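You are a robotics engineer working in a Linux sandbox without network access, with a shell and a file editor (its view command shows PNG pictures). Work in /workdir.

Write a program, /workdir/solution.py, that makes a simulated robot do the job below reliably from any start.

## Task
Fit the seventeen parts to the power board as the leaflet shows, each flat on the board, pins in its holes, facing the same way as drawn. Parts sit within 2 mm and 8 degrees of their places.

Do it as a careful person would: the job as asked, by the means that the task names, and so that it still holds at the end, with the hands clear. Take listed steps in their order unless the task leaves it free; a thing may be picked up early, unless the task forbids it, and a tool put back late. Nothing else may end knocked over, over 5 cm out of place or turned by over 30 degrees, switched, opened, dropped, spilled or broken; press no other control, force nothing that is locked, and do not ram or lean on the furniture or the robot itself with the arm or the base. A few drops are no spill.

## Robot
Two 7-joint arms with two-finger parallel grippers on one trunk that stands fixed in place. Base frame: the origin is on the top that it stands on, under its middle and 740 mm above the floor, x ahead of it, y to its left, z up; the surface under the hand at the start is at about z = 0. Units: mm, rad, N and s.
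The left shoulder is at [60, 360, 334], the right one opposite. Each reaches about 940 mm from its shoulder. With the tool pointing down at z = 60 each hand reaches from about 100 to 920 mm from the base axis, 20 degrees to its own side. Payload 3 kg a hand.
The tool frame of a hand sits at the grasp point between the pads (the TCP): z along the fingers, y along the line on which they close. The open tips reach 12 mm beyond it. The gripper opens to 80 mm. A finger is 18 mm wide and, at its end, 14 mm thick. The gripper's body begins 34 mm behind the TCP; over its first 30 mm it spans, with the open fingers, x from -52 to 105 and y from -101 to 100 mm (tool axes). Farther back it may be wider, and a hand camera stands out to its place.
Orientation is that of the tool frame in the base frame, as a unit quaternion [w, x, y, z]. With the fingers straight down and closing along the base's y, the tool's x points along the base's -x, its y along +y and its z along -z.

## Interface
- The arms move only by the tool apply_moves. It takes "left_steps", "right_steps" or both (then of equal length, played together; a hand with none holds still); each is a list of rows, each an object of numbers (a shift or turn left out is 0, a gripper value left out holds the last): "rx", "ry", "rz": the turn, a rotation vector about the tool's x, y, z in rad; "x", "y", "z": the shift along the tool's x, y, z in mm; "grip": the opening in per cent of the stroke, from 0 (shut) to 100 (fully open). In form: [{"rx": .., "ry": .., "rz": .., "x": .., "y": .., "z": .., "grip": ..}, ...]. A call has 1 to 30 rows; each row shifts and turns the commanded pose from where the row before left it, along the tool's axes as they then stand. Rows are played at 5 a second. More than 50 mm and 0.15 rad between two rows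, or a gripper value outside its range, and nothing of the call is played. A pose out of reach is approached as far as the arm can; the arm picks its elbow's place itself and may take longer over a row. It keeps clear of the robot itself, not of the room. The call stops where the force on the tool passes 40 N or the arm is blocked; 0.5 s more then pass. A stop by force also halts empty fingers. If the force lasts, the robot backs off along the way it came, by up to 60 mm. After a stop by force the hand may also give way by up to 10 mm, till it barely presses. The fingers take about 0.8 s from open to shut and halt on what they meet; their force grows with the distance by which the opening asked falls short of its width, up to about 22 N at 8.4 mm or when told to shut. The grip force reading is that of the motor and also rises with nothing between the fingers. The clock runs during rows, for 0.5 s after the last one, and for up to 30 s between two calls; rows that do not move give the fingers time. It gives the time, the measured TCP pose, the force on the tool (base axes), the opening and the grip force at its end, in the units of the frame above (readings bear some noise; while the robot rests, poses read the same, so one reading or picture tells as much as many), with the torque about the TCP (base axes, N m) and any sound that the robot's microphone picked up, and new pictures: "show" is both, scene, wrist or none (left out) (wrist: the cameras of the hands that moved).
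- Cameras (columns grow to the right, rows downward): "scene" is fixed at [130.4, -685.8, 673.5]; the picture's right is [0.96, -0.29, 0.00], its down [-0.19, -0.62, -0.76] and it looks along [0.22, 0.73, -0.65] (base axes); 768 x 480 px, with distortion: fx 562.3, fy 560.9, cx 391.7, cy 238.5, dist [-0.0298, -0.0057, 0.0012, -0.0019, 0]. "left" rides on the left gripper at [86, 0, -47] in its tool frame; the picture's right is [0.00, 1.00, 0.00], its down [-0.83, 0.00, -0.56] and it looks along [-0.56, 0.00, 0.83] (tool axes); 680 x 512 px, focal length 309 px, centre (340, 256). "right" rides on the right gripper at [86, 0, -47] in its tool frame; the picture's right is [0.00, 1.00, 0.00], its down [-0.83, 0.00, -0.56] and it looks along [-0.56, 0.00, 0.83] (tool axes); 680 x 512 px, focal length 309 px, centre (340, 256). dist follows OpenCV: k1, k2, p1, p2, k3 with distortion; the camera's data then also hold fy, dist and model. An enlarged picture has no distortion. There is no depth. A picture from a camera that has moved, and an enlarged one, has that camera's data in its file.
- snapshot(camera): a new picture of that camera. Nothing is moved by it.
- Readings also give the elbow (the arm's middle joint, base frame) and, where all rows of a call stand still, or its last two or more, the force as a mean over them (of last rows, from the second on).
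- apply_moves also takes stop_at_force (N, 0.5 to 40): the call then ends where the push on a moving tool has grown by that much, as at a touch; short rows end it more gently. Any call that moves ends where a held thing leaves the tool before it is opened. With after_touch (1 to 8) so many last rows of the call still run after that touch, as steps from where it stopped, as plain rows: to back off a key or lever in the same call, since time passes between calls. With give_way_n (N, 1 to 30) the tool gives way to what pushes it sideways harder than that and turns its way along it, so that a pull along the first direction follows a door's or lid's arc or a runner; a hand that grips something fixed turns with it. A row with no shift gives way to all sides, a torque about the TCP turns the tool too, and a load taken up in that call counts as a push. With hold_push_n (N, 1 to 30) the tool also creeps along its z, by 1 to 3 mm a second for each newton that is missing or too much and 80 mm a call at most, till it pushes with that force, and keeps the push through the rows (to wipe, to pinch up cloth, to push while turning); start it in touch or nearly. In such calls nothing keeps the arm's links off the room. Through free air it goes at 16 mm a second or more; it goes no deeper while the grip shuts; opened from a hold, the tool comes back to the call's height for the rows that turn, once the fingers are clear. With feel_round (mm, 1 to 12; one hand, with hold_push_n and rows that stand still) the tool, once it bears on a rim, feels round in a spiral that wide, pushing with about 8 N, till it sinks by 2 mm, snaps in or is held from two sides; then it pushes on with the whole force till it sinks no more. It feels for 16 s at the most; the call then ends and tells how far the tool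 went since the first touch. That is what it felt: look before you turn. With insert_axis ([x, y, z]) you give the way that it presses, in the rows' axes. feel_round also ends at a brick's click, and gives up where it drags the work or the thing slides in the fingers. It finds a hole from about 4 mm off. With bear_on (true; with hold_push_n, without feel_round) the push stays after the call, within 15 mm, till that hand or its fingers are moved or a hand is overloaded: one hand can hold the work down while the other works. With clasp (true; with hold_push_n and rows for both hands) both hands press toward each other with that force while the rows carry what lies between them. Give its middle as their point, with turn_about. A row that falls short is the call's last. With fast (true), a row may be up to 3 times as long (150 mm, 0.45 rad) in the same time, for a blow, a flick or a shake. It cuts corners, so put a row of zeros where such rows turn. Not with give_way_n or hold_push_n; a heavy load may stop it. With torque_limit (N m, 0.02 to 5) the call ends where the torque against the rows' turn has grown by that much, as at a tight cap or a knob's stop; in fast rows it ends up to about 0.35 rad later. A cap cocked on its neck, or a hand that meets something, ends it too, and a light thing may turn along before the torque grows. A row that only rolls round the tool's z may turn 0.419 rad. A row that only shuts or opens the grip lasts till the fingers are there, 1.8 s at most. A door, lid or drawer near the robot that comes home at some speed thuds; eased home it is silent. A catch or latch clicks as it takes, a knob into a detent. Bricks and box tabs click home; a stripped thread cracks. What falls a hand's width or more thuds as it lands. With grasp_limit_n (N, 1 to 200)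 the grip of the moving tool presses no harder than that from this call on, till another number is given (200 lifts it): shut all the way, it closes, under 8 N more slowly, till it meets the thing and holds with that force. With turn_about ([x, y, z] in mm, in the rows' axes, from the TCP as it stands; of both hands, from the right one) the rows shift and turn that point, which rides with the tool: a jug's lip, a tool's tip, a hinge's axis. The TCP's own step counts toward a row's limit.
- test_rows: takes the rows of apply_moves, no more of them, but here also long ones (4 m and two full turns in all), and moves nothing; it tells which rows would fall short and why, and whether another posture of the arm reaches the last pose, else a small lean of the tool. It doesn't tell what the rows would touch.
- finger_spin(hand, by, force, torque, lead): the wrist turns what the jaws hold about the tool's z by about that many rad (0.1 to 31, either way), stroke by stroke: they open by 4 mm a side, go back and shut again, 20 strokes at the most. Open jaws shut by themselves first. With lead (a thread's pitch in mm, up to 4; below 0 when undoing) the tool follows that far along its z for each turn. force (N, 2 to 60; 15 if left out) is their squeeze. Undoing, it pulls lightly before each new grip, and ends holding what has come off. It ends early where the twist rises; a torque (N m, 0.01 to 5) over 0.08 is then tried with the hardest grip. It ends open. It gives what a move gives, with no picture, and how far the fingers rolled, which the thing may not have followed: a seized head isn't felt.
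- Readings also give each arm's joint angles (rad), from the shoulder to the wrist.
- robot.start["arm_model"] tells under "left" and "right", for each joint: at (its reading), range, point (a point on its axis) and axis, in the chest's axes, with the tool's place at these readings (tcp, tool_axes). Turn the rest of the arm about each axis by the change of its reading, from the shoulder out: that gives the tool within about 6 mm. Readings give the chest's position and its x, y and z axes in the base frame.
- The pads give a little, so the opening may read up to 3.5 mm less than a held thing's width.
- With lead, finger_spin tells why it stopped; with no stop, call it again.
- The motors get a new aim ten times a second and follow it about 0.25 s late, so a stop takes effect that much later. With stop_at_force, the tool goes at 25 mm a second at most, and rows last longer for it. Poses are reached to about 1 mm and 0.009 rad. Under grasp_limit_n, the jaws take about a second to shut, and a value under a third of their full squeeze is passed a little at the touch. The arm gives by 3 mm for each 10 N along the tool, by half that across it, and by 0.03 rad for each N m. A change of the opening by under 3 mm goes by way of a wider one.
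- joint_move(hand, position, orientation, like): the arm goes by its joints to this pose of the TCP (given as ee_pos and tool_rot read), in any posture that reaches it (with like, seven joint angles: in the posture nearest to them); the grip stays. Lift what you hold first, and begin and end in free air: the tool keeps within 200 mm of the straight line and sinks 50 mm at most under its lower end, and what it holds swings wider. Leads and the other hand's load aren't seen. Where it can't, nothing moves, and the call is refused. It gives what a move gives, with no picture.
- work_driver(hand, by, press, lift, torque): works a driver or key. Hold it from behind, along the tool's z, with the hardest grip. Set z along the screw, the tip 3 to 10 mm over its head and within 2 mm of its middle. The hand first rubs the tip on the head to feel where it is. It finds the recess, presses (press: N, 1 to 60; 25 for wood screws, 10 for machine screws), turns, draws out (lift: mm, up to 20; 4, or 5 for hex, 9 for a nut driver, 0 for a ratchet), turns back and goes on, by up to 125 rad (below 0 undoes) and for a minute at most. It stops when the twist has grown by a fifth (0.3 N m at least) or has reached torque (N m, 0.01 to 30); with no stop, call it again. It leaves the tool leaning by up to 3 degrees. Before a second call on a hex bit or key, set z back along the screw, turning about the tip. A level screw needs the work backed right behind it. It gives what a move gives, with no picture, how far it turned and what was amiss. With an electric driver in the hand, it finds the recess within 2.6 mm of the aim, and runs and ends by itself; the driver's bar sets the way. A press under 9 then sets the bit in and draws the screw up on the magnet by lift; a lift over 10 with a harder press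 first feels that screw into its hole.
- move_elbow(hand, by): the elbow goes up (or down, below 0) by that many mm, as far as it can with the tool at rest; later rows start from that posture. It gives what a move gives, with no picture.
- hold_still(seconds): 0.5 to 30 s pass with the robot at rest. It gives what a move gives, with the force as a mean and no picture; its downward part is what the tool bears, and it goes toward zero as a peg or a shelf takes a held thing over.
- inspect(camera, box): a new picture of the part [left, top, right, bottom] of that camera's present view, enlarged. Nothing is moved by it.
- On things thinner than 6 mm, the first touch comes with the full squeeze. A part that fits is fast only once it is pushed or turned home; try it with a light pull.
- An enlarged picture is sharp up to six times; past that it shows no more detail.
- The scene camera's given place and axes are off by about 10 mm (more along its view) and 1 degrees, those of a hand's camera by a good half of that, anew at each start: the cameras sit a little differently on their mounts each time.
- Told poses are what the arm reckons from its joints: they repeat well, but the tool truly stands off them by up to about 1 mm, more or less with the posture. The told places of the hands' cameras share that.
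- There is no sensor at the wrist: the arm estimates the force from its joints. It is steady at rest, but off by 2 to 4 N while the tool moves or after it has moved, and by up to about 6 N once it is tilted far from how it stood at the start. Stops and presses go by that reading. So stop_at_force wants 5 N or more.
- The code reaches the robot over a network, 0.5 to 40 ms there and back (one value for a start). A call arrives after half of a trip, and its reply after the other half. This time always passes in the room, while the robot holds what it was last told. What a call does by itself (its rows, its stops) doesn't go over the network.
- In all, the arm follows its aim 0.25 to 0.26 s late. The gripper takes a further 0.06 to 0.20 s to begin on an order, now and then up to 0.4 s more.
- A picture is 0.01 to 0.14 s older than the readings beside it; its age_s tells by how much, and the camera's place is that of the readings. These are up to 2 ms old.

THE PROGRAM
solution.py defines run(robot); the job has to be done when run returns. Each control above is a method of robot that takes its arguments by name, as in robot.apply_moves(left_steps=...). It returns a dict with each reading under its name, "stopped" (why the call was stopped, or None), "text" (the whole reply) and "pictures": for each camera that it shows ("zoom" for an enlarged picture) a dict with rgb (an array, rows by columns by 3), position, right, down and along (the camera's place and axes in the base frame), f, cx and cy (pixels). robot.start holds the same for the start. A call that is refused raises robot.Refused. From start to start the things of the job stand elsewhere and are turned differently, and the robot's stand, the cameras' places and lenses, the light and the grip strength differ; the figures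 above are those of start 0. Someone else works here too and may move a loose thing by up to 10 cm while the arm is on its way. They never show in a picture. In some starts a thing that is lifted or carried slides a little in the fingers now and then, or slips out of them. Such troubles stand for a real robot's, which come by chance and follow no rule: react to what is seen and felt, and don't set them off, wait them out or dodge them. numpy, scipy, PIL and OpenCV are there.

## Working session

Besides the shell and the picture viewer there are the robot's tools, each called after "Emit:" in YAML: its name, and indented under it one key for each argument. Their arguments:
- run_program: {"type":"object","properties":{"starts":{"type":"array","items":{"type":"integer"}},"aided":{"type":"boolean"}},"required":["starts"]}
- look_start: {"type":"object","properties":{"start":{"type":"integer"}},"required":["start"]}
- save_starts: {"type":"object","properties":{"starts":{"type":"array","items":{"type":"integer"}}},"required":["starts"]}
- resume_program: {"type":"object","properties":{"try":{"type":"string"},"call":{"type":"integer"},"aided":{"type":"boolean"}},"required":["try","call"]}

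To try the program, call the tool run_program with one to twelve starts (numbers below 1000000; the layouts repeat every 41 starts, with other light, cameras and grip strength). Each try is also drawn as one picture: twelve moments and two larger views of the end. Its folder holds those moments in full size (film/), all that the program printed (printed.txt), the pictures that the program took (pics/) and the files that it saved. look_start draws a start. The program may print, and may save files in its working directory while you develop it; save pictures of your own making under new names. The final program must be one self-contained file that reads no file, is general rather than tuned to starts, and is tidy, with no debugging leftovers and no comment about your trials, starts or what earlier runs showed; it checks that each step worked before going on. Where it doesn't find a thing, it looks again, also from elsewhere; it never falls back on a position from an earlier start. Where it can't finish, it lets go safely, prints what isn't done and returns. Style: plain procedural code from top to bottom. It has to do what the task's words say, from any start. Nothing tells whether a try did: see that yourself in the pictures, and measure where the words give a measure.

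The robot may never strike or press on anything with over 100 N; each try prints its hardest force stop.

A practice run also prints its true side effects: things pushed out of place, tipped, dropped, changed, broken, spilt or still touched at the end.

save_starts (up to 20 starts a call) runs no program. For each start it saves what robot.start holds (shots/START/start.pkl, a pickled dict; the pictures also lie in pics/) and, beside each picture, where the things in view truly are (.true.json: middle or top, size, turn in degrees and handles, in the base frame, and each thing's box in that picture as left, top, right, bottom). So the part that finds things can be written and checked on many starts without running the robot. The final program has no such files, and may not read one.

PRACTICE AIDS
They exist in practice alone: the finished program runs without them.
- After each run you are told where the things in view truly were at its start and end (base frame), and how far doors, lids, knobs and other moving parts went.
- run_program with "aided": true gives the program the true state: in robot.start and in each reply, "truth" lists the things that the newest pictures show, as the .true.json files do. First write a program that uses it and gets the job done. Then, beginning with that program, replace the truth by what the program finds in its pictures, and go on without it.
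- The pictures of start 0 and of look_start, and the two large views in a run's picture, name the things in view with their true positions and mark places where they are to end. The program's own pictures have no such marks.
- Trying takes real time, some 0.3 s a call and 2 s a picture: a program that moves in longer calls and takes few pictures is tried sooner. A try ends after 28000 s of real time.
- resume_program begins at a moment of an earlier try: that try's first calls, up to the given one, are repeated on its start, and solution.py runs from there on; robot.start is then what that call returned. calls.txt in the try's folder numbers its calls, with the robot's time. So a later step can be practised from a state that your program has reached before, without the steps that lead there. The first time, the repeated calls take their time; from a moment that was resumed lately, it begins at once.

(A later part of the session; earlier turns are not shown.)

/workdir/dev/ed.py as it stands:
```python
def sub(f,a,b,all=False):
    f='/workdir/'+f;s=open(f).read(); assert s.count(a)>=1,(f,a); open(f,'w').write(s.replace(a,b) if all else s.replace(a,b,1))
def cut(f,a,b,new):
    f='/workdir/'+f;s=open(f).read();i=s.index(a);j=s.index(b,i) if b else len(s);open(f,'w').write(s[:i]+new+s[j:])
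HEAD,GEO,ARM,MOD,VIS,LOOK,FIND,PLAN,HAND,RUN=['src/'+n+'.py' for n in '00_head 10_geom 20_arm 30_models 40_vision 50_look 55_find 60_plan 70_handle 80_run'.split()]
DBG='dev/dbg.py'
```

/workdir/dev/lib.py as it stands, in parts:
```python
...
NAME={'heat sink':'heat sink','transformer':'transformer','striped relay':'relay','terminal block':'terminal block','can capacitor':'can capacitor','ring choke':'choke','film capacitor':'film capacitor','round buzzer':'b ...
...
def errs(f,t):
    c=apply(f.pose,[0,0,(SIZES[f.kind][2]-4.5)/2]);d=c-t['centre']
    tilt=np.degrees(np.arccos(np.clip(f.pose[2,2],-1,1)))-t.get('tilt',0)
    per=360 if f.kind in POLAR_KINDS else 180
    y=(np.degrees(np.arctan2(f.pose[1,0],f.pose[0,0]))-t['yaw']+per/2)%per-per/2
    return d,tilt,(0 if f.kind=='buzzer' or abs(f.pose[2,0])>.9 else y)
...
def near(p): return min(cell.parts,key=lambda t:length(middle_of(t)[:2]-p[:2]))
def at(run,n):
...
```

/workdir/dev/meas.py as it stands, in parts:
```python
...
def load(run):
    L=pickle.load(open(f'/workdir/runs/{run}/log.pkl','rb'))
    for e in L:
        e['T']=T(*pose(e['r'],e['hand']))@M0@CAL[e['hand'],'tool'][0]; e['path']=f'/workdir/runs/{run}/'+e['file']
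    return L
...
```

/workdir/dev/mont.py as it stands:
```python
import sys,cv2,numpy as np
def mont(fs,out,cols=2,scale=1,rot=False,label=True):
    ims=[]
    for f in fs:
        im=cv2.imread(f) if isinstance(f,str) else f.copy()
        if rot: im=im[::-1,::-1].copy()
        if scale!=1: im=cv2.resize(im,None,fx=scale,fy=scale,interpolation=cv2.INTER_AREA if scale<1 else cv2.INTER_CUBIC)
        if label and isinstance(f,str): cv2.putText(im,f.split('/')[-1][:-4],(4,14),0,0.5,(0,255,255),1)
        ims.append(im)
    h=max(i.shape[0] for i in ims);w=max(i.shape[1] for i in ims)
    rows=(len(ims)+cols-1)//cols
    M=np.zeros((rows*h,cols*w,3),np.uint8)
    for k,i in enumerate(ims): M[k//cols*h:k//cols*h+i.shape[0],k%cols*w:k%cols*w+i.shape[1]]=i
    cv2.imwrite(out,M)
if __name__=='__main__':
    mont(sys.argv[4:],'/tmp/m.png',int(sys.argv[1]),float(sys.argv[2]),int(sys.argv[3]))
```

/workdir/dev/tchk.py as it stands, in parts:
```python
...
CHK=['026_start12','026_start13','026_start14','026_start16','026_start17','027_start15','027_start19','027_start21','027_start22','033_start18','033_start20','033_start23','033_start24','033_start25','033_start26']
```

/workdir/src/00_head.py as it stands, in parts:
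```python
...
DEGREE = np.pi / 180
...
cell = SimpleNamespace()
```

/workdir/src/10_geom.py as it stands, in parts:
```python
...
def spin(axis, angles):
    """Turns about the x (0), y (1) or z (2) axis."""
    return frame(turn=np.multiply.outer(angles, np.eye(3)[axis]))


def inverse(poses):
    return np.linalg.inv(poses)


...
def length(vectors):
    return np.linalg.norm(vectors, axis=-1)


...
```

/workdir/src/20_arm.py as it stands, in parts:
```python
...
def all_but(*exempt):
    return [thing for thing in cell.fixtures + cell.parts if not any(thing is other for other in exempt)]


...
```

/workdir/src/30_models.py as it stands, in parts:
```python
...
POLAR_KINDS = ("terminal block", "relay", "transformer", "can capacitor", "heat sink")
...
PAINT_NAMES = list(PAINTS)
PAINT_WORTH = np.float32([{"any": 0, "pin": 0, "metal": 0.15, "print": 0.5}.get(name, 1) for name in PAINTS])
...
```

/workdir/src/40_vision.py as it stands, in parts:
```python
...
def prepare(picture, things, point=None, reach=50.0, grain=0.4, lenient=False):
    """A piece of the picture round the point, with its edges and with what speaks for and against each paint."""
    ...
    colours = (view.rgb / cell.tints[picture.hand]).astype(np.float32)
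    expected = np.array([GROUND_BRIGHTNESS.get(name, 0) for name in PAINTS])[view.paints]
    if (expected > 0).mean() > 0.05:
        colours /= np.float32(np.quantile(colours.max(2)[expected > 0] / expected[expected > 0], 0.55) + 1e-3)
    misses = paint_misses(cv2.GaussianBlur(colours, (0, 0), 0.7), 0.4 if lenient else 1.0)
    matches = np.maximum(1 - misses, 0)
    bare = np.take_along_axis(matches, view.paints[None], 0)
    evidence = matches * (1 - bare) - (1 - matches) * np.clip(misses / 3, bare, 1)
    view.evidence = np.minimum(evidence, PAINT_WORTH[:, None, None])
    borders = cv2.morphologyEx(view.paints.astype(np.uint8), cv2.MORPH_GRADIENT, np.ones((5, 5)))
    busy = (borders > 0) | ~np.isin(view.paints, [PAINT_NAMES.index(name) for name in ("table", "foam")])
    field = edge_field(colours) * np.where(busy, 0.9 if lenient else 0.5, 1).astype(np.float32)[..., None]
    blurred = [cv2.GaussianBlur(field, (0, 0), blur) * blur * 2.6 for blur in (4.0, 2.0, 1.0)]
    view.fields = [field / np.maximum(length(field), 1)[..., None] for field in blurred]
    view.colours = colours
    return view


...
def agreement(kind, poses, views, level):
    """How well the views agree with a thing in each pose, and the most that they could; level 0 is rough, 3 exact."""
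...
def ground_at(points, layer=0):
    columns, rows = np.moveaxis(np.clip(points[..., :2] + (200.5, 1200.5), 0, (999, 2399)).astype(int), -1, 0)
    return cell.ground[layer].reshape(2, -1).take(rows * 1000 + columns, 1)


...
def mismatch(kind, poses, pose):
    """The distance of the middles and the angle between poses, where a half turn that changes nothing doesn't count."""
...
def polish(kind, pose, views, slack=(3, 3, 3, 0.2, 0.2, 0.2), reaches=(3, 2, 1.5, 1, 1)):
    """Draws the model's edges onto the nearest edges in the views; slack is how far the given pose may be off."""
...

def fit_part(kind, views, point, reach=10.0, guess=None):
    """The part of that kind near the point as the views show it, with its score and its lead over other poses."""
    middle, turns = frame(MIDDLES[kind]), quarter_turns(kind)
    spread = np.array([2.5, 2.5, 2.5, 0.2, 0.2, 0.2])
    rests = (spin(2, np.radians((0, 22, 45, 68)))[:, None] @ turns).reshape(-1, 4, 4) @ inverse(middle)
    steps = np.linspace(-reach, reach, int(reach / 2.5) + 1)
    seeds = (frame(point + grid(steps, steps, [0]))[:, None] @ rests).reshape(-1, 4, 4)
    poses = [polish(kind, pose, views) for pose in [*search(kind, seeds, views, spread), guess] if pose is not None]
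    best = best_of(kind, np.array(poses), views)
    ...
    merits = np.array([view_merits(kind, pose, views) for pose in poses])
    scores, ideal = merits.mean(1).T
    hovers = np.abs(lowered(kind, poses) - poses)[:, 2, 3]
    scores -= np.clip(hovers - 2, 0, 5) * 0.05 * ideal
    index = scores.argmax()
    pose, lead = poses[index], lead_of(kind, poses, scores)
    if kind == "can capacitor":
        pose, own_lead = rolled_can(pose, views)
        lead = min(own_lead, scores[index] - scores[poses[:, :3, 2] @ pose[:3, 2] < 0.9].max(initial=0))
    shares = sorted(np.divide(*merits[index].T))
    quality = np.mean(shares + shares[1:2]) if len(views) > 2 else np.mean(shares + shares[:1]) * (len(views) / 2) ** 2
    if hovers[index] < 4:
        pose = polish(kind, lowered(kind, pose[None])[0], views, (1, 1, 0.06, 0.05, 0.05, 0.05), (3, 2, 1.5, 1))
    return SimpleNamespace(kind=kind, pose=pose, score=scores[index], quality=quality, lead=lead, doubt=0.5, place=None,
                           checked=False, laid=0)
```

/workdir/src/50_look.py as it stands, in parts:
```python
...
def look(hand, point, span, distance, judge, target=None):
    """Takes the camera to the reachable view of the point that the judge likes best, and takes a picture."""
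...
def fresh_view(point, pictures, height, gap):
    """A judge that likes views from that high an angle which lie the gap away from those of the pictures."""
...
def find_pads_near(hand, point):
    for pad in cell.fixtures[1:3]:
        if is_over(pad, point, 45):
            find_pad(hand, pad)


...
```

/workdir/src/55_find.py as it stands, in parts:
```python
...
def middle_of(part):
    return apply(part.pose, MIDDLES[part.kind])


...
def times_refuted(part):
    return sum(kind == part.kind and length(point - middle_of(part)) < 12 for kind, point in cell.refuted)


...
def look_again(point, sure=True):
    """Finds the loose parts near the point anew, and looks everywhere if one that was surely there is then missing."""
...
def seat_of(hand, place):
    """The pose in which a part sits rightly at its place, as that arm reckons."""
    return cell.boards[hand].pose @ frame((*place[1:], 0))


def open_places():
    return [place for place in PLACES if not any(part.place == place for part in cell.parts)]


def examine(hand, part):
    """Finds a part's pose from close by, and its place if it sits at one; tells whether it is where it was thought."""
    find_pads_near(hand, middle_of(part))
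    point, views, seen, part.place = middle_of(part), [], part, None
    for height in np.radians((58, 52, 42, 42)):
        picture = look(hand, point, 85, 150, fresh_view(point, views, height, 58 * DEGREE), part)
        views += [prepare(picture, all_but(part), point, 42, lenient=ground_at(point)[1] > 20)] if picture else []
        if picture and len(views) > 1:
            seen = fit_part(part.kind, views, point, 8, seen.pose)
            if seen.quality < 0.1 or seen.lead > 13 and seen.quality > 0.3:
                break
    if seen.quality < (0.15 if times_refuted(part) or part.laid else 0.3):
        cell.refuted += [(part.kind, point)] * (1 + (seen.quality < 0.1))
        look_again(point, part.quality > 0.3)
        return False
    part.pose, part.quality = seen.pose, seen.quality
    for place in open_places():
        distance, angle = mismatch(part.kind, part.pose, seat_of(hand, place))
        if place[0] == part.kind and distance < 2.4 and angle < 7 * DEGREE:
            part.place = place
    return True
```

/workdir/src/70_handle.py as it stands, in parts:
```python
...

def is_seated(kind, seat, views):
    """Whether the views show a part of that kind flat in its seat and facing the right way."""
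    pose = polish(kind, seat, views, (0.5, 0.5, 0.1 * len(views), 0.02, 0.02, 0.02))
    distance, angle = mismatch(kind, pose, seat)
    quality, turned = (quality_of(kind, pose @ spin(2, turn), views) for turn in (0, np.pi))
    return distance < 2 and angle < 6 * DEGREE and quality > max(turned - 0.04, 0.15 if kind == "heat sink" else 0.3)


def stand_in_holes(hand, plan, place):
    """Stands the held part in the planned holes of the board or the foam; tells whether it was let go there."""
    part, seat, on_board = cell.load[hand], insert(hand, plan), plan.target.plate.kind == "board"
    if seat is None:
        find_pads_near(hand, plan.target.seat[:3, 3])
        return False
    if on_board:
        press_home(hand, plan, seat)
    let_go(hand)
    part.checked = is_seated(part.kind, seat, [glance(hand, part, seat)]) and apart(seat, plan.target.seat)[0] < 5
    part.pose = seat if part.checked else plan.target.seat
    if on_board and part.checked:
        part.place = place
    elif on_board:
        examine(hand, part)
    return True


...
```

```bash
cd /workdir; cat dev/dbg.py; cat dev/tchk.py; cat dev/tcal.py; cat /tmp/t.py; cat dev/mk.sh
```

```text
# ---- development layer
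import pickle, time, os
np.set_printoptions(suppress=True, precision=1, linewidth=170)
cv2.setNumThreads(1)
class _Stop(BaseException): pass
_MOUNT={};_LIMIT=[1500];_LOG=[];_TAG=['x'];_TRUTH=[[]]
def dbg(*a):
    with open('dbg.txt','a') as f: print(f"[{cell.reading['clock']:.0f}|{time.process_time():.0f}|{len(_LOG)}]",*a,file=f)
_take=take_picture
def take_picture(hand,point=None,span=0.0):
    p=_take(hand,point,span);n=len(_LOG);p.number=n
    cv2.imwrite(f'v{n:03d}.png',p.rgb[:,:,::-1],[cv2.IMWRITE_PNG_COMPRESSION,1])
    _LOG.append(dict(tag=_TAG[0],hand=hand,cam=dict(f=p.focal,cx=p.centre[0]+.5,cy=p.centre[1]+.5),file=f'v{n:03d}.png',tool=p.tool,width=p.opening,point=point,span=span,truth=_TRUTH[0],clock=cell.reading['clock'],load=cell.load[hand] and (cell.load[hand].kind,cell.load[hand].in_hand.copy()),fixtures=[t.pose.copy() for t in cell.fixtures],
        parts=[SimpleNamespace(kind=t.kind,pose=t.pose.copy(),doubt=t.doubt) for t in cell.parts if t is not cell.load[hand]]))
    _save()
    return p
def _save():
    pickle.dump(_LOG,open('log.pkl','wb'))
    pickle.dump({k:getattr(cell,k) for k in('mounts','tints','boards','fixtures','wall','unknown')},open('cell.pkl','wb'))
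class _Spy:
    def __init__(s,r): s.r=r;s.Refused=r.Refused;s.start=r.start;s.n=0
    def __getattr__(s,name):
        def f(**k):
            s.n+=1
            if cell.reading['clock']>_LIMIT[0]: raise _Stop()
            try: r=getattr(s.r,name)(**k)
            except s.Refused as e:
                dbg('REFUSED',s.n,name,str(e)[:60],k.get('hand'),'hand' in k and np.round(joints_of(k['hand']),2).tolist(),np.round(k.get('like',0),2).tolist(),np.round(k.get('position',0)).tolist());raise
            if r.get('truth'): _TRUTH[0]=r['truth']
            if r.get('stopped') and ('stop_at_force' not in k or '40' in str(r['stopped'])) and 'feel_round' not in k: dbg('STOPPED',s.n,name,str(r['stopped'])[:200])
            if r.get('stopped'):
                with open('stops.txt','a') as f_: print(s.n,round(r['clock']),_TAG[0],r['stopped'],r.get('left_contact_force'),r.get('right_contact_force'),[l for l in r['text'].split('\n') if l.startswith('stops so')],file=f_)
            return r
        return f
_settle=settle
def settle(hand,goal):
    ok=_settle(hand,goal)
    if not ok and not cell.reading['stopped']: dbg('SHORT',cell.robot.n,hand,np.round(apart(tool(hand),goal),2).tolist(),goal[:3,3],np.round(joints_of(hand),2).tolist(),[l[:200] for l in cell.reading['text'].split('\n') if not l.startswith(('left','right','chest','clock','stops so'))])
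    return ok
def pdesc(p):
    if p is None: return 'None'
    k=p.way.held@p.grasp;t=np.degrees(np.arctan2(p.grasp[2,0],-p.grasp[2,2]))
    return f"{p.target.plate.kind.upper() if p.target else 'lay%d'%moves_left(p.rest.up[2])} c{p.cost:.1f} w{p.way.width:.0f}/{p.way.span:.0f} t{np.degrees(np.arcsin(k[2,0])):.0f},{np.degrees(np.arcsin(k[2,1])):.0f}"+(f">{t+np.degrees(p.lean):.0f} l{np.degrees(p.lean):.0f}" if p.target else f">{np.degrees(p.rest.tilt):.0f}")
#--
def _d(t,pose=None):
    pose=t.pose if pose is None else pose
    return f"{t.kind[:6]}{apply(pose,MIDDLES[t.kind]).round().astype(int).tolist()}t{np.degrees(np.arccos(np.clip(pose[2,2],-1,1))):.0f}y{np.degrees(np.arctan2(pose[1,0],pose[0,0])):.0f}"
def _delta(kind,a,b): return np.r_[apply(a,MIDDLES[kind])-apply(b,MIDDLES[kind]),np.degrees(turn_of(a@inverse(b)))].round(1).tolist()
def _wrap(name,after,before=None):
    f=globals()[name]
    def g(*a,**k):
        old=_TAG[0];_TAG[0]=name;pre=before(*a) if before else None
        r=f(*a,**k);_TAG[0]=old
        m=after(r,pre,*a)
        if m is not None: dbg(name,m)
        return r
    globals()[name]=g
_FIT=[None];_Q=[]
_wrap('fit_part',lambda r,p,*a:_FIT.__setitem__(0,r))
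_wrap('quality_of',lambda r,p,*a:_Q.append(round(float(r),2)))
_wrap('survey',lambda r,p:f"{len(cell.parts)} missing {[k for k in PINS if missing(k)]} weak {[(_d(t),round(float(t.quality),2)) for t in cell.parts if t.quality<.3]}")
_wrap('look_again',lambda r,p,pt,*a:f"{pt.round()} {len(cell.parts)} new {[_d(t) for t in cell.parts if not any(t is o for o in p)]}",lambda *a:list(cell.parts))
_wrap('examine',lambda r,p,h,t:f"{r} {h[0]} {_d(t)} q{_FIT[0].quality:.2f} l{_FIT[0].lead:.0f} moved {np.round(mismatch(t.kind,t.pose,p)*np.array([1,57.3])).tolist()} {_err(t.kind,t.pose)}",lambda h,t:t.pose.copy())
_wrap('pick_up',lambda r,p,h,t,pl:f"{r} #{p} {pdesc(pl)} q{_Q} w{width_of(h)}",lambda *a:(_Q.clear(),cell.robot.n)[1])
_NAME={'heat sink':'heat sink','transformer':'transformer','striped relay':'relay','terminal block':'terminal block','can capacitor':'can capacitor','ring choke':'choke','film capacitor':'film capacitor','round buzzer':'buzzer','wide white socket':'white socket','small red socket':'red socket'}
def _err(kind,pose):
    c=apply(pose,[0,0,(SIZES[kind][2]-4.5)/2]);T=[t for t in _TRUTH[0] if _NAME.get(t['name'])==kind and 'centre' in t]
    if not T: return ''
    t=min(T,key=lambda t:length(c-t['centre']));per=360 if kind in POLAR_KINDS else 180
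    return f"ERR{(c-t['centre']).round(1).tolist()}t{np.degrees(np.arccos(np.clip(pose[2,2],-1,1)))-t.get('tilt',0):.0f}y{(np.degrees(np.arctan2(pose[1,0],pose[0,0]))-t.get('yaw',0)+per/2)%per-per/2:.0f}"
_wrap('measure_hold',lambda r,p,h:f"{_Q} {_delta(cell.load[h].kind,cell.load[h].in_hand,p)} {_err(cell.load[h].kind,tool(h)@cell.load[h].in_hand)}",lambda h:(_Q.clear(),cell.load[h].in_hand.copy())[1])
_wrap('fit_holes',lambda r,p,pic,pl,sl:f"{r[1]} {(r[0]-pl.pose)[:3,3]}" if sl[0]==1 else None)
_wrap('plan_end',lambda r,p,h,pl:pdesc(r))
_wrap('touch_down',lambda r,p,h,g,*a:f"{(tool(h)-g)[:3,3]} F{cell.reading[h+'_contact_force']} {'stop' if 'the force' in str(cell.reading['stopped']) else cell.reading['stopped'] or ''}" if cell.reading['stopped'] or a==(1,) else None)
_wrap('feel_for_holes',lambda r,p,h:f"{(tool(h)-p)[:3,3]} F{cell.reading[h+'_contact_force']} {str(cell.reading['stopped'] or '')[30:70]}",lambda h:tool(h))
_wrap('press_home',lambda r,p,h,pl,s:f"{(tool(h)-p)[:3,3]} F{cell.reading[h+'_contact_force']} w{width_of(h)}",lambda h,*a:tool(h))
_wrap('set_down',lambda r,p,h,pl:f"{r} {_d(p)}",lambda h,pl:cell.load[h])
_wrap('pried',lambda r,p,t,T,w:f'lift {r[1]:.1f} a{np.degrees(apart(T,r[0])[1]):.0f}' if _TAG[0]=='lift_out' else None)
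_wrap('find_pad',lambda r,p,h,pad:f"{h[0]} {pad.pose[1,3]:.0f} {_delta('pad',pad.pose,p)}" if apart(pad.pose,p)[0]>4 else 'LOST' if apart(pad.pose,p)[0]==0 else None,lambda h,pad:pad.pose.copy())
_wrap('holes_seen',lambda r,p,h,pad:pad and r)
_wrap('lift_out',lambda r,p,*a:None if r else 'FAILED')
_wrap('check_board',lambda r,p,s:f'{17-len(open_places())}')
_wrap('insert',lambda r,p,h,pl:'FAILED' if r is None else None)
_wrap('low_way',lambda r,p,h,e:'NONE' if r is None else None)
def _state(part,place):
    d={k:v for k,v in vars(cell).items() if k not in('robot','models','ground','reading')}
    for t in cell.parts: t.views=[]
    pickle.dump((d,cell.reading|{'pictures':{}}),open(f'state{cell.robot.n}.pkl','wb'));dbg('-- move',cell.robot.n,_d(part))
_wrap('move_part',lambda r,p,t,pl:None if r else 'NO PLAN',_state)
_wrap('is_seated',lambda r,p,k,s,v:f"{r} {_Q} {_err(k,s)}",lambda *a:_Q.clear())
_wrap('fill',lambda r,p,pl:f"==== {r} {pl}" if p else None,lambda pl:pl in open_places())
_wrap('find_skew',lambda r,p,h,t:f"{np.degrees(t).round()} {_delta(cell.load[h].kind,cell.load[h].in_hand,p)}",lambda h,t:cell.load[h].in_hand.copy())
_wrap('find_way',lambda r,p,h,e:None if r is not None else f"NONE {h} {np.round(joints_of(h),2).tolist()} {np.round(e,2).tolist()} {tool(h)[:3,3]} {links(h,e)[6,:3,3]}")
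_wrap('calibrate',lambda r,p,h,g:f"{r} {h} {(inverse(CAMERA_MOUNT)@cell.mounts[h])[:3,3]} {cell.boards[h].pose[:3,3]}")
_run=run
def run(robot):
    try: _run(_Spy(robot))
    except _Stop: print('limit')
    print(round(cell.reading['clock']),round(time.process_time()),len(_LOG))

def _resume(robot,run,n):
    d,r=pickle.load(open(f'/workdir/runs/{run}/state{n}.pkl','rb'));vars(cell).update(d)
    cell.robot=robot;robot.n=n;cell.reading=robot.start;cell.models={k:build_model(k) for k in SOLIDS};map_ground()
def _near(*p): return min(cell.parts,key=lambda t:length(middle_of(t)[:2]-p))
exec(open('/workdir/dev/lib.py').read())
from multiprocessing import Pool
def cases(run):
    L=pickle.load(open(f'/workdir/runs/{run}/log.pkl','rb'));N=[n for n,e in enumerate(L) if e['tag']=='check_board']
    for i in range(0,len(N)-2,3):
        P=[at(run,n) for n in N[i:i+3]];h=P[0].hand;side=np.sign(apply(inverse(cell.fixtures[0].pose),P[0].e['point'])[0])
        if run=='033_start20' and N[i]>360: continue
        for pl in PLACES:
            if pl[1]*side<0: continue
            seat=seat_of(h,pl);own=[t for t in cell.parts if t.kind==pl[0] and apart(t.pose,seat)[0]<6]
            yield N[i],pl,seat,bool(own),[prepare(p,all_but(*own),apply(seat,MIDDLES[pl[0]]),40,lenient=True) for p in P]
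CHK=['026_start12','026_start13','026_start14','026_start16','026_start17','027_start15','027_start19','027_start21','027_start22','033_start18','033_start20','033_start23','033_start24','033_start25','033_start26']
exec(open('/workdir/dev/lib.py').read())
from multiprocessing import Pool
def one(run):
    global look
    P=[at(run,n) for n in range(14)];out=[];g=cell.fixtures[0].pose.copy()
    for h in HANDS:
        it=iter([p for p in P if p.tag=='calibrate' and p.hand==h]);look=lambda *a:next(it,None)
        cell.mounts[h]=CAMERA_MOUNT
        ok=calibrate(h,frame((6,-7,0))@g@spin(2,.02));b=cell.boards[h];m=inverse(CAMERA_MOUNT)@cell.mounts[h]
        out.append(f"{run} {h[0]} {ok} {b.pose[:3,3]} {np.degrees(turn_of(b.pose@spin(2,np.pi/2))).round(2)} {m[:3,3].round(1)} {np.degrees(turn_of(m)).round(1)}")
    return '\n'.join(out)
for r in Pool(2).map(one,sys.argv[1:],1): print(r)
exec(open('/workdir/dev/tchk.py').read())
def one(run):
    R=[]
    for n,pl,seat,there,V in cases(run):
        k=pl[0];r=[]
        for floor in (-1,-.15):
            for v in V: v.evidence[PAINT_NAMES.index('metal')]=np.maximum(v.evidence[PAINT_NAMES.index('metal')],floor)
            pose=polish(k,seat,V,(.5,.5,.3,.02,.02,.02));r+=[quality_of(k,pose,V),quality_of(k,pose@spin(2,np.pi),V)]
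        PP=[polish(k,seat,[v],(.5,.5,.1,.02,.02,.02)) for v in V]
        r+=[np.mean([quality_of(k,p@spin(2,a),[v]) for p,v in zip(PP,V)]) for a in (0,np.pi)]
        r+=[*mismatch(k,pose,seat),*np.median([mismatch(k,p,seat) for p in PP],0)]
        R.append((run,n,k,there,r))
    return R
R=sum(Pool(2).map(one,CHK,1),[]);pickle.dump(R,open('/tmp/chk.pkl','wb'))
for k in PINS:
    A=np.array([r[4] for r in R if r[2]==k and r[3]]);B=np.array([r[4] for r in R if r[2]==k and not r[3]]).reshape(-1,10)
    print(k[:8],len(A),len(B),'min q',A[:,[0,2,4]].min(0),'absent max',B[:,[0,2,4]].max(0,initial=-1),'pol min',(A[:,[0,2,4]]-A[:,[1,3,5]]).min(0),'med',np.median(A[:,[0,2,4]]-A[:,[1,3,5]],0),'d,a',A[:,6:].max(0)*(1,57,1,57))
#!/bin/bash
cd /workdir; cat src/*.py > solution.py; [ "$1" = final ] || cat dev/dbg.py $1 >> solution.py; python3 -c "import ast;ast.parse(open('solution.py').read())"; wc -l solution.py
```

```bash
cd /workdir; time python3 dev/tcal.py 033_start{18,20,24,25} 027_start{15,20} 026_start12
```

```text
033_start18 l True [ 315.9 -379.8   24. ] [-0.   -0.01 -0.09] [-0.3  4.9 -5.7] [-1.1  0.6  0.1]
033_start18 r True [ 315.16 -380.08   24.  ] [-0.   -0.    0.02] [-0.3  1.1 -6.4] [ 0.3 -0.8  0. ]
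033_start20 l True [ 314.98 -379.88   23.98] [-0.06 -0.13 -0.22] [ 1.4  4.9 11.3] [0.4 0.1 0.1]
033_start20 r True [ 315.25 -380.1    23.98] [-0.07 -0.14  0.24] [ 2.7 -4.7  4.4] [-0.4 -0.3 -0.5]
033_start24 l True [314.79  19.92  24.  ] [0.02 0.01 0.03] [  5.7  -3.8 -10.9] [ 0.2 -0.   0.1]
033_start24 r True [315.25  19.98  24.  ] [0.02 0.01 0.08] [ 3.2  3.3 11.8] [ 0.   0.  -0.1]
033_start25 l True [314.62 -29.97  24.  ] [ 0.   -0.02  0.04] [ 0.1  0.4 -2.4] [0.3 0.5 0.1]
033_start25 r True [315.17 -30.57  23.99] [ 0.   -0.02  0.16] [-1.5 -1.9 -8.5] [-0.1 -0.3  0.4]
027_start15 l True [ 315.72 -279.99   24.  ] [-0.05  0.01  0.04] [ 4.   1.  16.3] [-0.3  0.8 -0.1]
027_start15 r True [ 314.89 -280.12   24.  ] [-0.04  0.01 -0.11] [-1.7 -5.8  3.9] [-0.3  0.1 -0.2]
027_start20 l True [ 315.02 -379.86   24.  ] [ 0.02 -0.02 -0.11] [ 1.3  5.1 11.5] [ 0.4  0.2 -0.1]
027_start20 r True [ 315.49 -379.91   24.  ] [ 0.02 -0.02 -0.01] [ 2.7 -4.3  4.2] [-0.3 -0.3 -0.4]
026_start12 l False [320.94 -87.24  24.13] [0.06 0.01 1.18] [0. 0. 0.] [ 0. -0.  0.]
026_start12 r False [320.94 -87.24  24.13] [0.06 0.01 1.18] [0. 0. 0.] [ 0. -0.  0.]
real	0m10.684s
user	0m20.063s
sys	0m0.267s
```

```bash
cd /workdir; cat dev/lib.py; python3 - <<'E'
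import pickle
L=pickle.load(open('runs/026_start12/log.pkl','rb'))
print([(e['tag'],e['hand']) for e in L[:16]])
E
ls runs; df -h /workdir /tmp | cat
```

```text
import glob,sys,os,pickle,time,json
os.environ.setdefault('OMP_NUM_THREADS','1');os.environ.setdefault('OPENBLAS_NUM_THREADS','1')
for _f in sorted(glob.glob('/workdir/src/*.py')): exec(compile(open(_f).read(),_f,'exec'))
cv2.setNumThreads(1)
sys.path.insert(0,'/workdir/dev')
from mont import mont
np.set_printoptions(suppress=True,precision=2,linewidth=170)
def init():
    cell.wall=610;cell.barred={h:[] for h in HANDS};cell.refuted=[];cell.tried=[];cell.fixtures=[];cell.parts=[];cell.unknown=[];cell.load={h:None for h in HANDS}
    cell.mounts={h:CAMERA_MOUNT for h in HANDS};cell.tints={h:np.ones(3)*100 for h in HANDS}
    if not hasattr(cell,'models'): cell.models={k:build_model(k) for k in SOLIDS}
    cell.random=np.random.default_rng(0);map_ground()
def loadpics(run):
    out=[]
    for e in pickle.load(open(f'/workdir/runs/{run}/log.pkl','rb')):
        if e['hand'] not in HANDS: continue
        if 'r' in e: cell.reading=e['r'];e['tool']=tool(e['hand']);e['width']=width_of(e['hand'])
        c=e['cam']
        out.append(SimpleNamespace(hand=e['hand'],tool=e['tool'],opening=e['width'],focal=c['f'],centre=np.array([c['cx'],c['cy']])-.5,rgb=cv2.imread(f'/workdir/runs/{run}/'+e['file'])[:,:,::-1].copy(),tag=e['tag'],file=e['file'],e=e))
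    return out
def overlay(pic,things,point=None,reach=32,size=340,color=(255,0,255),bright=1.0):
    im=np.clip(pic.rgb[:,:,::-1]*bright,0,255).astype(np.uint8).copy();z=1;lo=np.zeros(2)
    if point is not None:
        s=pic.focal/apply(inverse(camera_of(pic)),point)[2];z=size/(2*reach*s);lo=pixels(pic,point)-reach*s
        im=cv2.warpAffine(im,np.array([[z,0,-lo[0]*z],[0,z,-lo[1]*z]]),(size,size),flags=cv2.INTER_CUBIC)
    for t in things:
        e=outline(cell.models[t.kind],apply(inverse(t.pose),camera_of(pic)[:3,3]))
        uv=np.round((pixels(pic,apply(t.pose,e[:,:3]))-lo)*z).astype(int)
        ok=(uv>=0).all(1)&(uv[:,0]<im.shape[1])&(uv[:,1]<im.shape[0]);im[uv[ok,1],uv[ok,0]]=color
    return im[::-1,::-1].copy()
def desc(t):
    c=apply(t.pose,[0,0,(SIZES[t.kind][2]-4.5)/2*(t.kind in PINS)])
    return f"{t.kind[:8]:8s} {np.round(c,1)} yaw {np.degrees(np.arctan2(t.pose[1,0],t.pose[0,0])):.1f} tilt {np.degrees(np.arccos(np.clip(t.pose[2,2],-1,1))):.1f}"+(f" s {t.score:.0f} q {t.quality:.2f} lead {t.lead:.0f}" if hasattr(t,'lead') else '')
def label(im,s):
    cv2.putText(im,s,(3,12),0,0.4,(0,255,255),1);return im
NAME={'heat sink':'heat sink','transformer':'transformer','striped relay':'relay','terminal block':'terminal block','can capacitor':'can capacitor','ring choke':'choke','film capacitor':'film capacitor','round buzzer':'buzzer','wide white socket':'white socket','small red socket':'red socket'}
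RUNS={s:f'{"009" if s in(4,9,11) else "010"}_start{s}' for s in range(12)}
def loadrun(run):
    init()
    for k,v in pickle.load(open(f'/workdir/runs/{run}/cell.pkl','rb')).items(): setattr(cell,k,v)
    if not hasattr(cell.fixtures[0],'holes'):
        cell.fixtures[0].holes=holes_for(PLACES)
        for p in cell.fixtures[1:3]: p.pose=p.pose@frame((0,0,18),(0,0,-np.pi/2));p.holes=np.zeros((0,3))
        cell.boards={h:SimpleNamespace(kind='board',pose=b,holes=holes_for(PLACES)) for h,b in cell.boards.items()}
    cell.unknown=cell.unknown[:1];map_ground();return loadpics(run)
def errs(f,t):
    c=apply(f.pose,[0,0,(SIZES[f.kind][2]-4.5)/2]);d=c-t['centre']
    tilt=np.degrees(np.arccos(np.clip(f.pose[2,2],-1,1)))-t.get('tilt',0)
    per=360 if f.kind in POLAR_KINDS else 180
    y=(np.degrees(np.arctan2(f.pose[1,0],f.pose[0,0]))-t['yaw']+per/2)%per-per/2
    return d,tilt,(0 if f.kind=='buzzer' or abs(f.pose[2,0])>.9 else y)
def fake():
    cell.reading={'clock':0}
    for h in HANDS:
        T=links(h,PARKED)[6];x,y,z,w=Rotation.from_matrix(T[:3,:3]).as_quat()
        cell.reading.update({h+'_joint angles':PARKED,h+'_ee_pos':T[:3,3],h+'_tool_rot':[w,x,y,z],h+'_grip_width':80})
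def loadstate(run,n):
    init();d,r=pickle.load(open(f'/workdir/runs/{run}/state{n}.pkl','rb'));vars(cell).update(d);cell.reading=r;map_ground()
_s=open('/workdir/dev/dbg.py').read();exec(_s[_s.index('def pdesc'):].split('\n#--')[0])
def near(p): return min(cell.parts,key=lambda t:length(middle_of(t)[:2]-p[:2]))
def at(run,n):
    "picture n of a run with the known things of that moment"
    if getattr(at,'run',None)!=run:
        init()
        for k,v in pickle.load(open(f'/workdir/runs/{run}/cell.pkl','rb')).items(): setattr(cell,k,v)
        at.run=run;at.L=pickle.load(open(f'/workdir/runs/{run}/log.pkl','rb'));map_ground()
    e=at.L[n];c=e['cam'];cell.parts=list(e['parts'])
    if any(np.abs(f.pose-p).max()>.01 for f,p in zip(cell.fixtures,e['fixtures'])):
        for f,p in zip(cell.fixtures,e['fixtures']): f.pose=p
        map_ground()
    return SimpleNamespace(hand=e['hand'],tool=e['tool'],opening=e['width'],focal=c['f'],centre=np.array([c['cx'],c['cy']])-.5,rgb=cv2.imread(f'/workdir/runs/{run}/'+e['file'])[:,:,::-1].copy(),tag=e['tag'],e=e)
def fit_pad_holes(pad, pictures):
    """Finds which kit's holes a pad has and just where they lie, from the picture that shows it best."""
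    picture = min(pictures, key=lambda picture: length(pixels(picture, pad.pose[:3, 3]) - (340, 256)))
    kits = [SimpleNamespace(kind="pad", pose=pad.pose, holes=holes_for(kit)) for kit in KITS]
    poses, counts = zip(*[fit_holes(picture, kit, (3, 3, 0.1, 1e-4, 1e-4, 0.03)) for kit in kits])
    if max(counts) > 5:
        pad.pose, pad.holes = poses[np.argmax(counts)], kits[np.argmax(counts)].holes

[('x', 'right'), ('x', 'right'), ('x', 'right'), ('x', 'right'), ('x', 'right'), ('x', 'right'), ('x', 'left'), ('x', 'left'), ('x', 'left'), ('x', 'left'), ('x', 'left'), ('survey', 'left'), ('survey', 'left'), ('survey', 'left'), ('survey', 'left'), ('survey', 'left')]
002_start1
003_start0
004_start0
005_start0
006_start0
006_start11
006_start4
007_start0
008_start0
008_start1
008_start10
008_start11
008_start2
008_start3
008_start4
008_start5
008_start6
008_start7
008_start8
008_start9
009_start11
009_start4
009_start9
010_start0
010_start1
010_start10
010_start2
010_start3
010_start5
010_start6
010_start7
010_start8
011_start1
011_start2
011_start5
012_start1
012_start2
012_start5
012_start7
013_start2
013_start43
013_start46
013_start48
013_start5
013_start7
014_start0
014_start1
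014_start10
014_start11
014_start3
014_start4
014_start5
014_start6
014_start7
014_start8
014_start9
015_start0
015_start123
015_start164
015_start205
015_start41
015_start82
016_start0
016_start11
016_start2
017_start10
017_start11
017_start2
018_start2
019_start2
020_start2
021_start2
022_start0
022_start1
022_start2
022_start3
022_start4
022_start6
023_start1
024_start1
025_start1
026_start12
026_start13
026_start14
026_start15
026_start16
026_start17
027_start15
027_start18
027_start19
027_start20
027_start21
027_start22
028_start22
029_start22
030_start22
031_start22
032_start22
033_start18
033_start20
033_start23
033_start24
033_start25
033_start26
Filesystem      Size  Used Avail Use% Mounted on
/dev/vda        252G   13G   69G  16% /
/dev/vda        252G   13G   69G  16% /
```

```bash
cd /workdir; rm -rf /tmp/src_bak7; cp -r src /tmp/src_bak7; cat > /tmp/e.py <<'E'
exec(open('/workdir/dev/ed.py').read())
sub(VIS,'''    view.evidence = np.minimum(evidence, PAINT_WORTH[:, None, None])
''','''    view.evidence = np.minimum(evidence, PAINT_WORTH[:, None, None])
    # Bare metal that stands over the board may mirror it.
    metal = view.evidence[PAINT_NAMES.index("metal")]
    metal[lenient & (view.paints == PAINT_NAMES.index("board")) & (metal < -0.15)] = -0.15
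''')
sub(VIS,'''        lead = min(own_lead, scores[index] - scores[poses[:, :3, 2] @ pose[:3, 2] < 0.9].max(initial=0))
''','''        lead = min(own_lead, scores[index] - scores[poses[:, :3, 2] @ pose[:3, 2] < 0.9].max(initial=0))
    elif kind in POLAR_KINDS:
        halves = pose @ spin(2, [0, np.pi])
        own_scores = agreement(kind, halves, views, 3)[0]
        pose, lead = halves[own_scores.argmax()], min(lead, np.ptp(own_scores))
''')
cut(HAND,'def is_seated(','def stand_in_holes(','''def is_seated(kind, seat, views):
    """Whether the views show a part of that kind flat in its seat and facing the right way; one view must be plainer."""
    poses = np.array([polish(kind, seat, [view], (0.5, 0.5, 0.1, 0.02, 0.02, 0.02)) for view in views])
    distance, angle = np.median(mismatch(kind, poses, seat), 1)
    quality, turned = np.mean([np.divide(*agreement(kind, pose @ spin(2, [0, np.pi]), [view], 3))
                               for pose, view in zip(poses, views)], 0)
    least = (0.3 if len(views) == 1 else 0.12) - 0.14 * (kind == "heat sink")
    return distance < 2.4 and angle < 6 * DEGREE and quality > max(turned - 0.04, least)


''')
cut(FIND,'def examine(','    part.pose, part.quality = seen.pose','''def place_of(hand, part):
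    """The open place at which the part sits, if any; it can only be flat there with all its pins in the holes."""
    for place in open_places():
        pose = inverse(seat_of(hand, place)) @ part.pose
        distance, angle = mismatch(part.kind, pose, np.eye(4))
        flat = pose[2, 3] < 2 and pose[2, 2] > np.cos(7 * DEGREE)
        if place[0] == part.kind and flat and distance < 4 and angle < 25 * DEGREE:
            return place
    return None


def examine(hand, part):
    """Finds a part's pose from close by, and its place if it sits at one; tells whether it is where it was thought."""
    find_pads_near(hand, middle_of(part))
    point, views, seen, part.place = middle_of(part), [], part, None
    on_board, fitted = ground_at(point)[1] > 20, place_of(hand, part)
    for height in np.radians((58, 52, 42, 42)):
        picture = look(hand, point, 85, 150, fresh_view(point, views, height, 58 * DEGREE), part)
        views += [prepare(picture, all_but(part), point, 42, lenient=on_board)] if picture else []
        if picture and len(views) > 1:
            seen = fit_part(part.kind, views, point, 8, part.pose if fitted else seen.pose)
            plain = seen.quality < 0.1 or seen.lead > 13 and seen.quality > 0.3
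            if plain and (not fitted or place_of(hand, seen) and seen.quality > 0.1):
                break
    if seen.quality < (0.05 if fitted and place_of(hand, seen) else 0.15 if times_refuted(part) or part.laid else 0.3):
        cell.refuted += [(part.kind, point)] * (1 + (seen.quality < 0.1))
        look_again(point, part.quality > 0.3)
        return False
''')
cut(FIND,'    part.pose, part.quality = seen.pose','    return True\n\n\n','''    part.pose, part.quality, part.place = seen.pose, seen.quality, place_of(hand, seen)
''')
E
python3 /tmp/e.py; tail -25 src/55_find.py; ls dev
cat > dev/texa.py <<'E'
exec(open('/workdir/dev/tchk.py').read())
def exams(run):
    L=pickle.load(open(f'/workdir/runs/{run}/log.pkl','rb'));G=[]
    for n,e in enumerate(L):
        if e['tag']=='examine':
            if G and G[-1][-1]==n-1 and np.allclose(L[n-1]['point'],e['point']): G[-1].append(n)
            else: G.append([n])
    for N in G:
        if len(N)<2: continue
        e=L[N[0]];k=min(e['parts'],key=lambda t:length(middle_of(t)-e['point'])).kind
        def views():
            P=[at(run,n) for n in N];part=near(e['point'])
            return part,[prepare(p,all_but(part),e['point'],42,lenient=ground_at(e['point'])[1]>20) for p in P]
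        T=[t for n in N for t in L[n]['truth'] if NAME.get(t['name'])==k and 'centre' in t and length(e['point']-t['centre'])<25]
        yield N,k,e['point'],views,T and min(T,key=lambda t:length(e['point']-t['centre']))
E
cat > /tmp/t2.py <<'E'
exec(open('/workdir/dev/texa.py').read())
s=open('/tmp/src_bak7/40_vision.py').read();exec(s[s.index('def fit_part'):].replace('def fit_part','def old_fit'))
def one(run):
    R=[]
    for N,k,pt,views,t in exams(run):
        if k not in POLAR_KINDS or k=='can capacitor' or not t: continue
        part,V=views()
        for m in sorted({2,len(V)}):
            f=old_fit(k,V[:m],pt,8,part.pose);sc=agreement(k,f.pose@spin(2,[0,np.pi]),V[:m],3)[0]
            d,tilt,y=errs(f,t);R.append((run,N[0],m,len(V),k,f.quality,f.lead,sc[0]-sc[1],length(d),tilt,y,f.pose[2,:3]))
    return R
R=sum(Pool(2).map(one,CHK,1),[]);pickle.dump(R,open('/tmp/exa.pkl','wb'))
E
time python3 /tmp/t2.py
```

```text
            return place
    return None


def examine(hand, part):
    """Finds a part's pose from close by, and its place if it sits at one; tells whether it is where it was thought."""
    find_pads_near(hand, middle_of(part))
    point, views, seen, part.place = middle_of(part), [], part, None
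    on_board, fitted = ground_at(point)[1] > 20, place_of(hand, part)
    for height in np.radians((58, 52, 42, 42)):
        picture = look(hand, point, 85, 150, fresh_view(point, views, height, 58 * DEGREE), part)
        views += [prepare(picture, all_but(part), point, 42, lenient=on_board)] if picture else []
        if picture and len(views) > 1:
            seen = fit_part(part.kind, views, point, 8, part.pose if fitted else seen.pose)
            plain = seen.quality < 0.1 or seen.lead > 13 and seen.quality > 0.3
            if plain and (not fitted or place_of(hand, seen) and seen.quality > 0.1):
                break
    if seen.quality < (0.05 if fitted and place_of(hand, seen) else 0.15 if times_refuted(part) or part.laid else 0.3):
        cell.refuted += [(part.kind, point)] * (1 + (seen.quality < 0.1))
        look_again(point, part.quality > 0.3)
        return False
    part.pose, part.quality, part.place = seen.pose, seen.quality, place_of(hand, seen)
    return True


base.py
c8.py
cal.py
cal0.py
cal1.py
cal2.py
cal_start0.pkl
dbg.py
dims.py
dims2.py
ed.py
endgrips.py
exp.py
fails.py
feels.py
kin.py
lg.sh
lib.py
meas.py
mk.sh
mont.py
pads.py
see.py
slips.py
sm.py
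stops.py
t1.py
t2.py
t3.py
t4.py
t5.py
t6.py
t7.py
t8.py
tcal.py
tchk.py
track.py
v8.py
real	2m8.267s
user	4m2.166s
sys	0m0.554s
```

```bash
cd /workdir; python3 - <<'E'
import pickle,numpy as np
np.set_printoptions(suppress=True,precision=1,linewidth=170)
R=pickle.load(open('/tmp/exa.pkl','rb'));print(len(R))
for k in ("terminal block","relay","transformer","heat sink"):
    A=[r for r in R if r[4]==k and r[2]==2]
    l=np.array([r[6] for r in A]);h=np.array([r[7] for r in A]);q=np.array([r[5] for r in A])
    print(k,len(A),'old lead pct',np.percentile(l,[5,25,50]),'half pct',np.percentile(h,[2,5,25,50]),'stop old',((l>13)&(q>.3)).mean().round(2),'new',((np.minimum(l,abs(h))>13)&(q>.3)).mean().round(2))
for r in R:
    if r[7]<5 or abs(r[10])>30 or abs(r[9])>20: print(r[0],r[1],f'{r[2]}/{r[3]}',r[4][:6],np.round(r[5],2),np.array(r[6:11]),r[11])
E
```

```text
271
terminal block 98 old lead pct [ 3.1 26.5 38.8] half pct [ 2.6  3.8 33.1 48.2] stop old 0.88 new 0.85
relay 69 old lead pct [10.1 36.4 81.8] half pct [ 8.  15.  40.4 89.6] stop old 0.91 new 0.91
transformer 20 old lead pct [24.4 30.7 40.3] half pct [10.3 18.7 26.2 35. ] stop old 0.95 new 0.95
heat sink 53 old lead pct [ 7.2 13.1 17.9] half pct [ 4.6 11.  24.5 29.7] stop old 0.74 new 0.74
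026_start16 128 2/2 termin 0.72 [18.3  4.   0.2  1.1  0.6] [0. 0. 1.]
027_start22 169 2/4 termin 0.76 [  6.    6.3   1.   -0.2 179.7] [ 0. -0. -1.]
033_start18 75 2/3 termin 0.65 [ 2.8  2.8  0.8 -0.3  0. ] [1. 0. 0.]
033_start20 170 2/2 termin 0.5 [13.7  4.6  1.7  3.   0.8] [ 0. -0.  1.]
033_start20 172 2/4 termin 0.33 [   8.2    8.4    2.6    1.8 -178.8] [ 0. -0.  1.]
033_start20 180 2/4 termin 0.5 [  6.4   5.1   1.4   1.6 179.2] [-0. -0.  1.]
033_start20 189 2/4 termin 0.69 [   0.1    3.     0.6    1.7 -180. ] [ 0. -0.  1.]
033_start20 328 2/4 termin 0.33 [  2.4   0.7   2.2   7.  179.2] [-0.  -0.1  1. ]
033_start20 332 2/3 termin 0.44 [  1.2   1.9   1.3   1.1 176.2] [0. 0. 1.]
033_start20 335 2/4 heat s 0.29 [18.5  4.5  1.5  1.6  2. ] [-0.  0.  1.]
033_start20 360 2/2 termin 0.49 [  2.8   2.6   1.4   1.6 176.4] [0. 0. 1.]
033_start20 380 2/2 heat s 0.19 [  0.    3.6   2.    1.3 179.6] [0. 0. 1.]
033_start24 221 2/3 transf 0.61 [4.9 4.6 0.9 0.2 0. ] [-1.  0. -0.]
```

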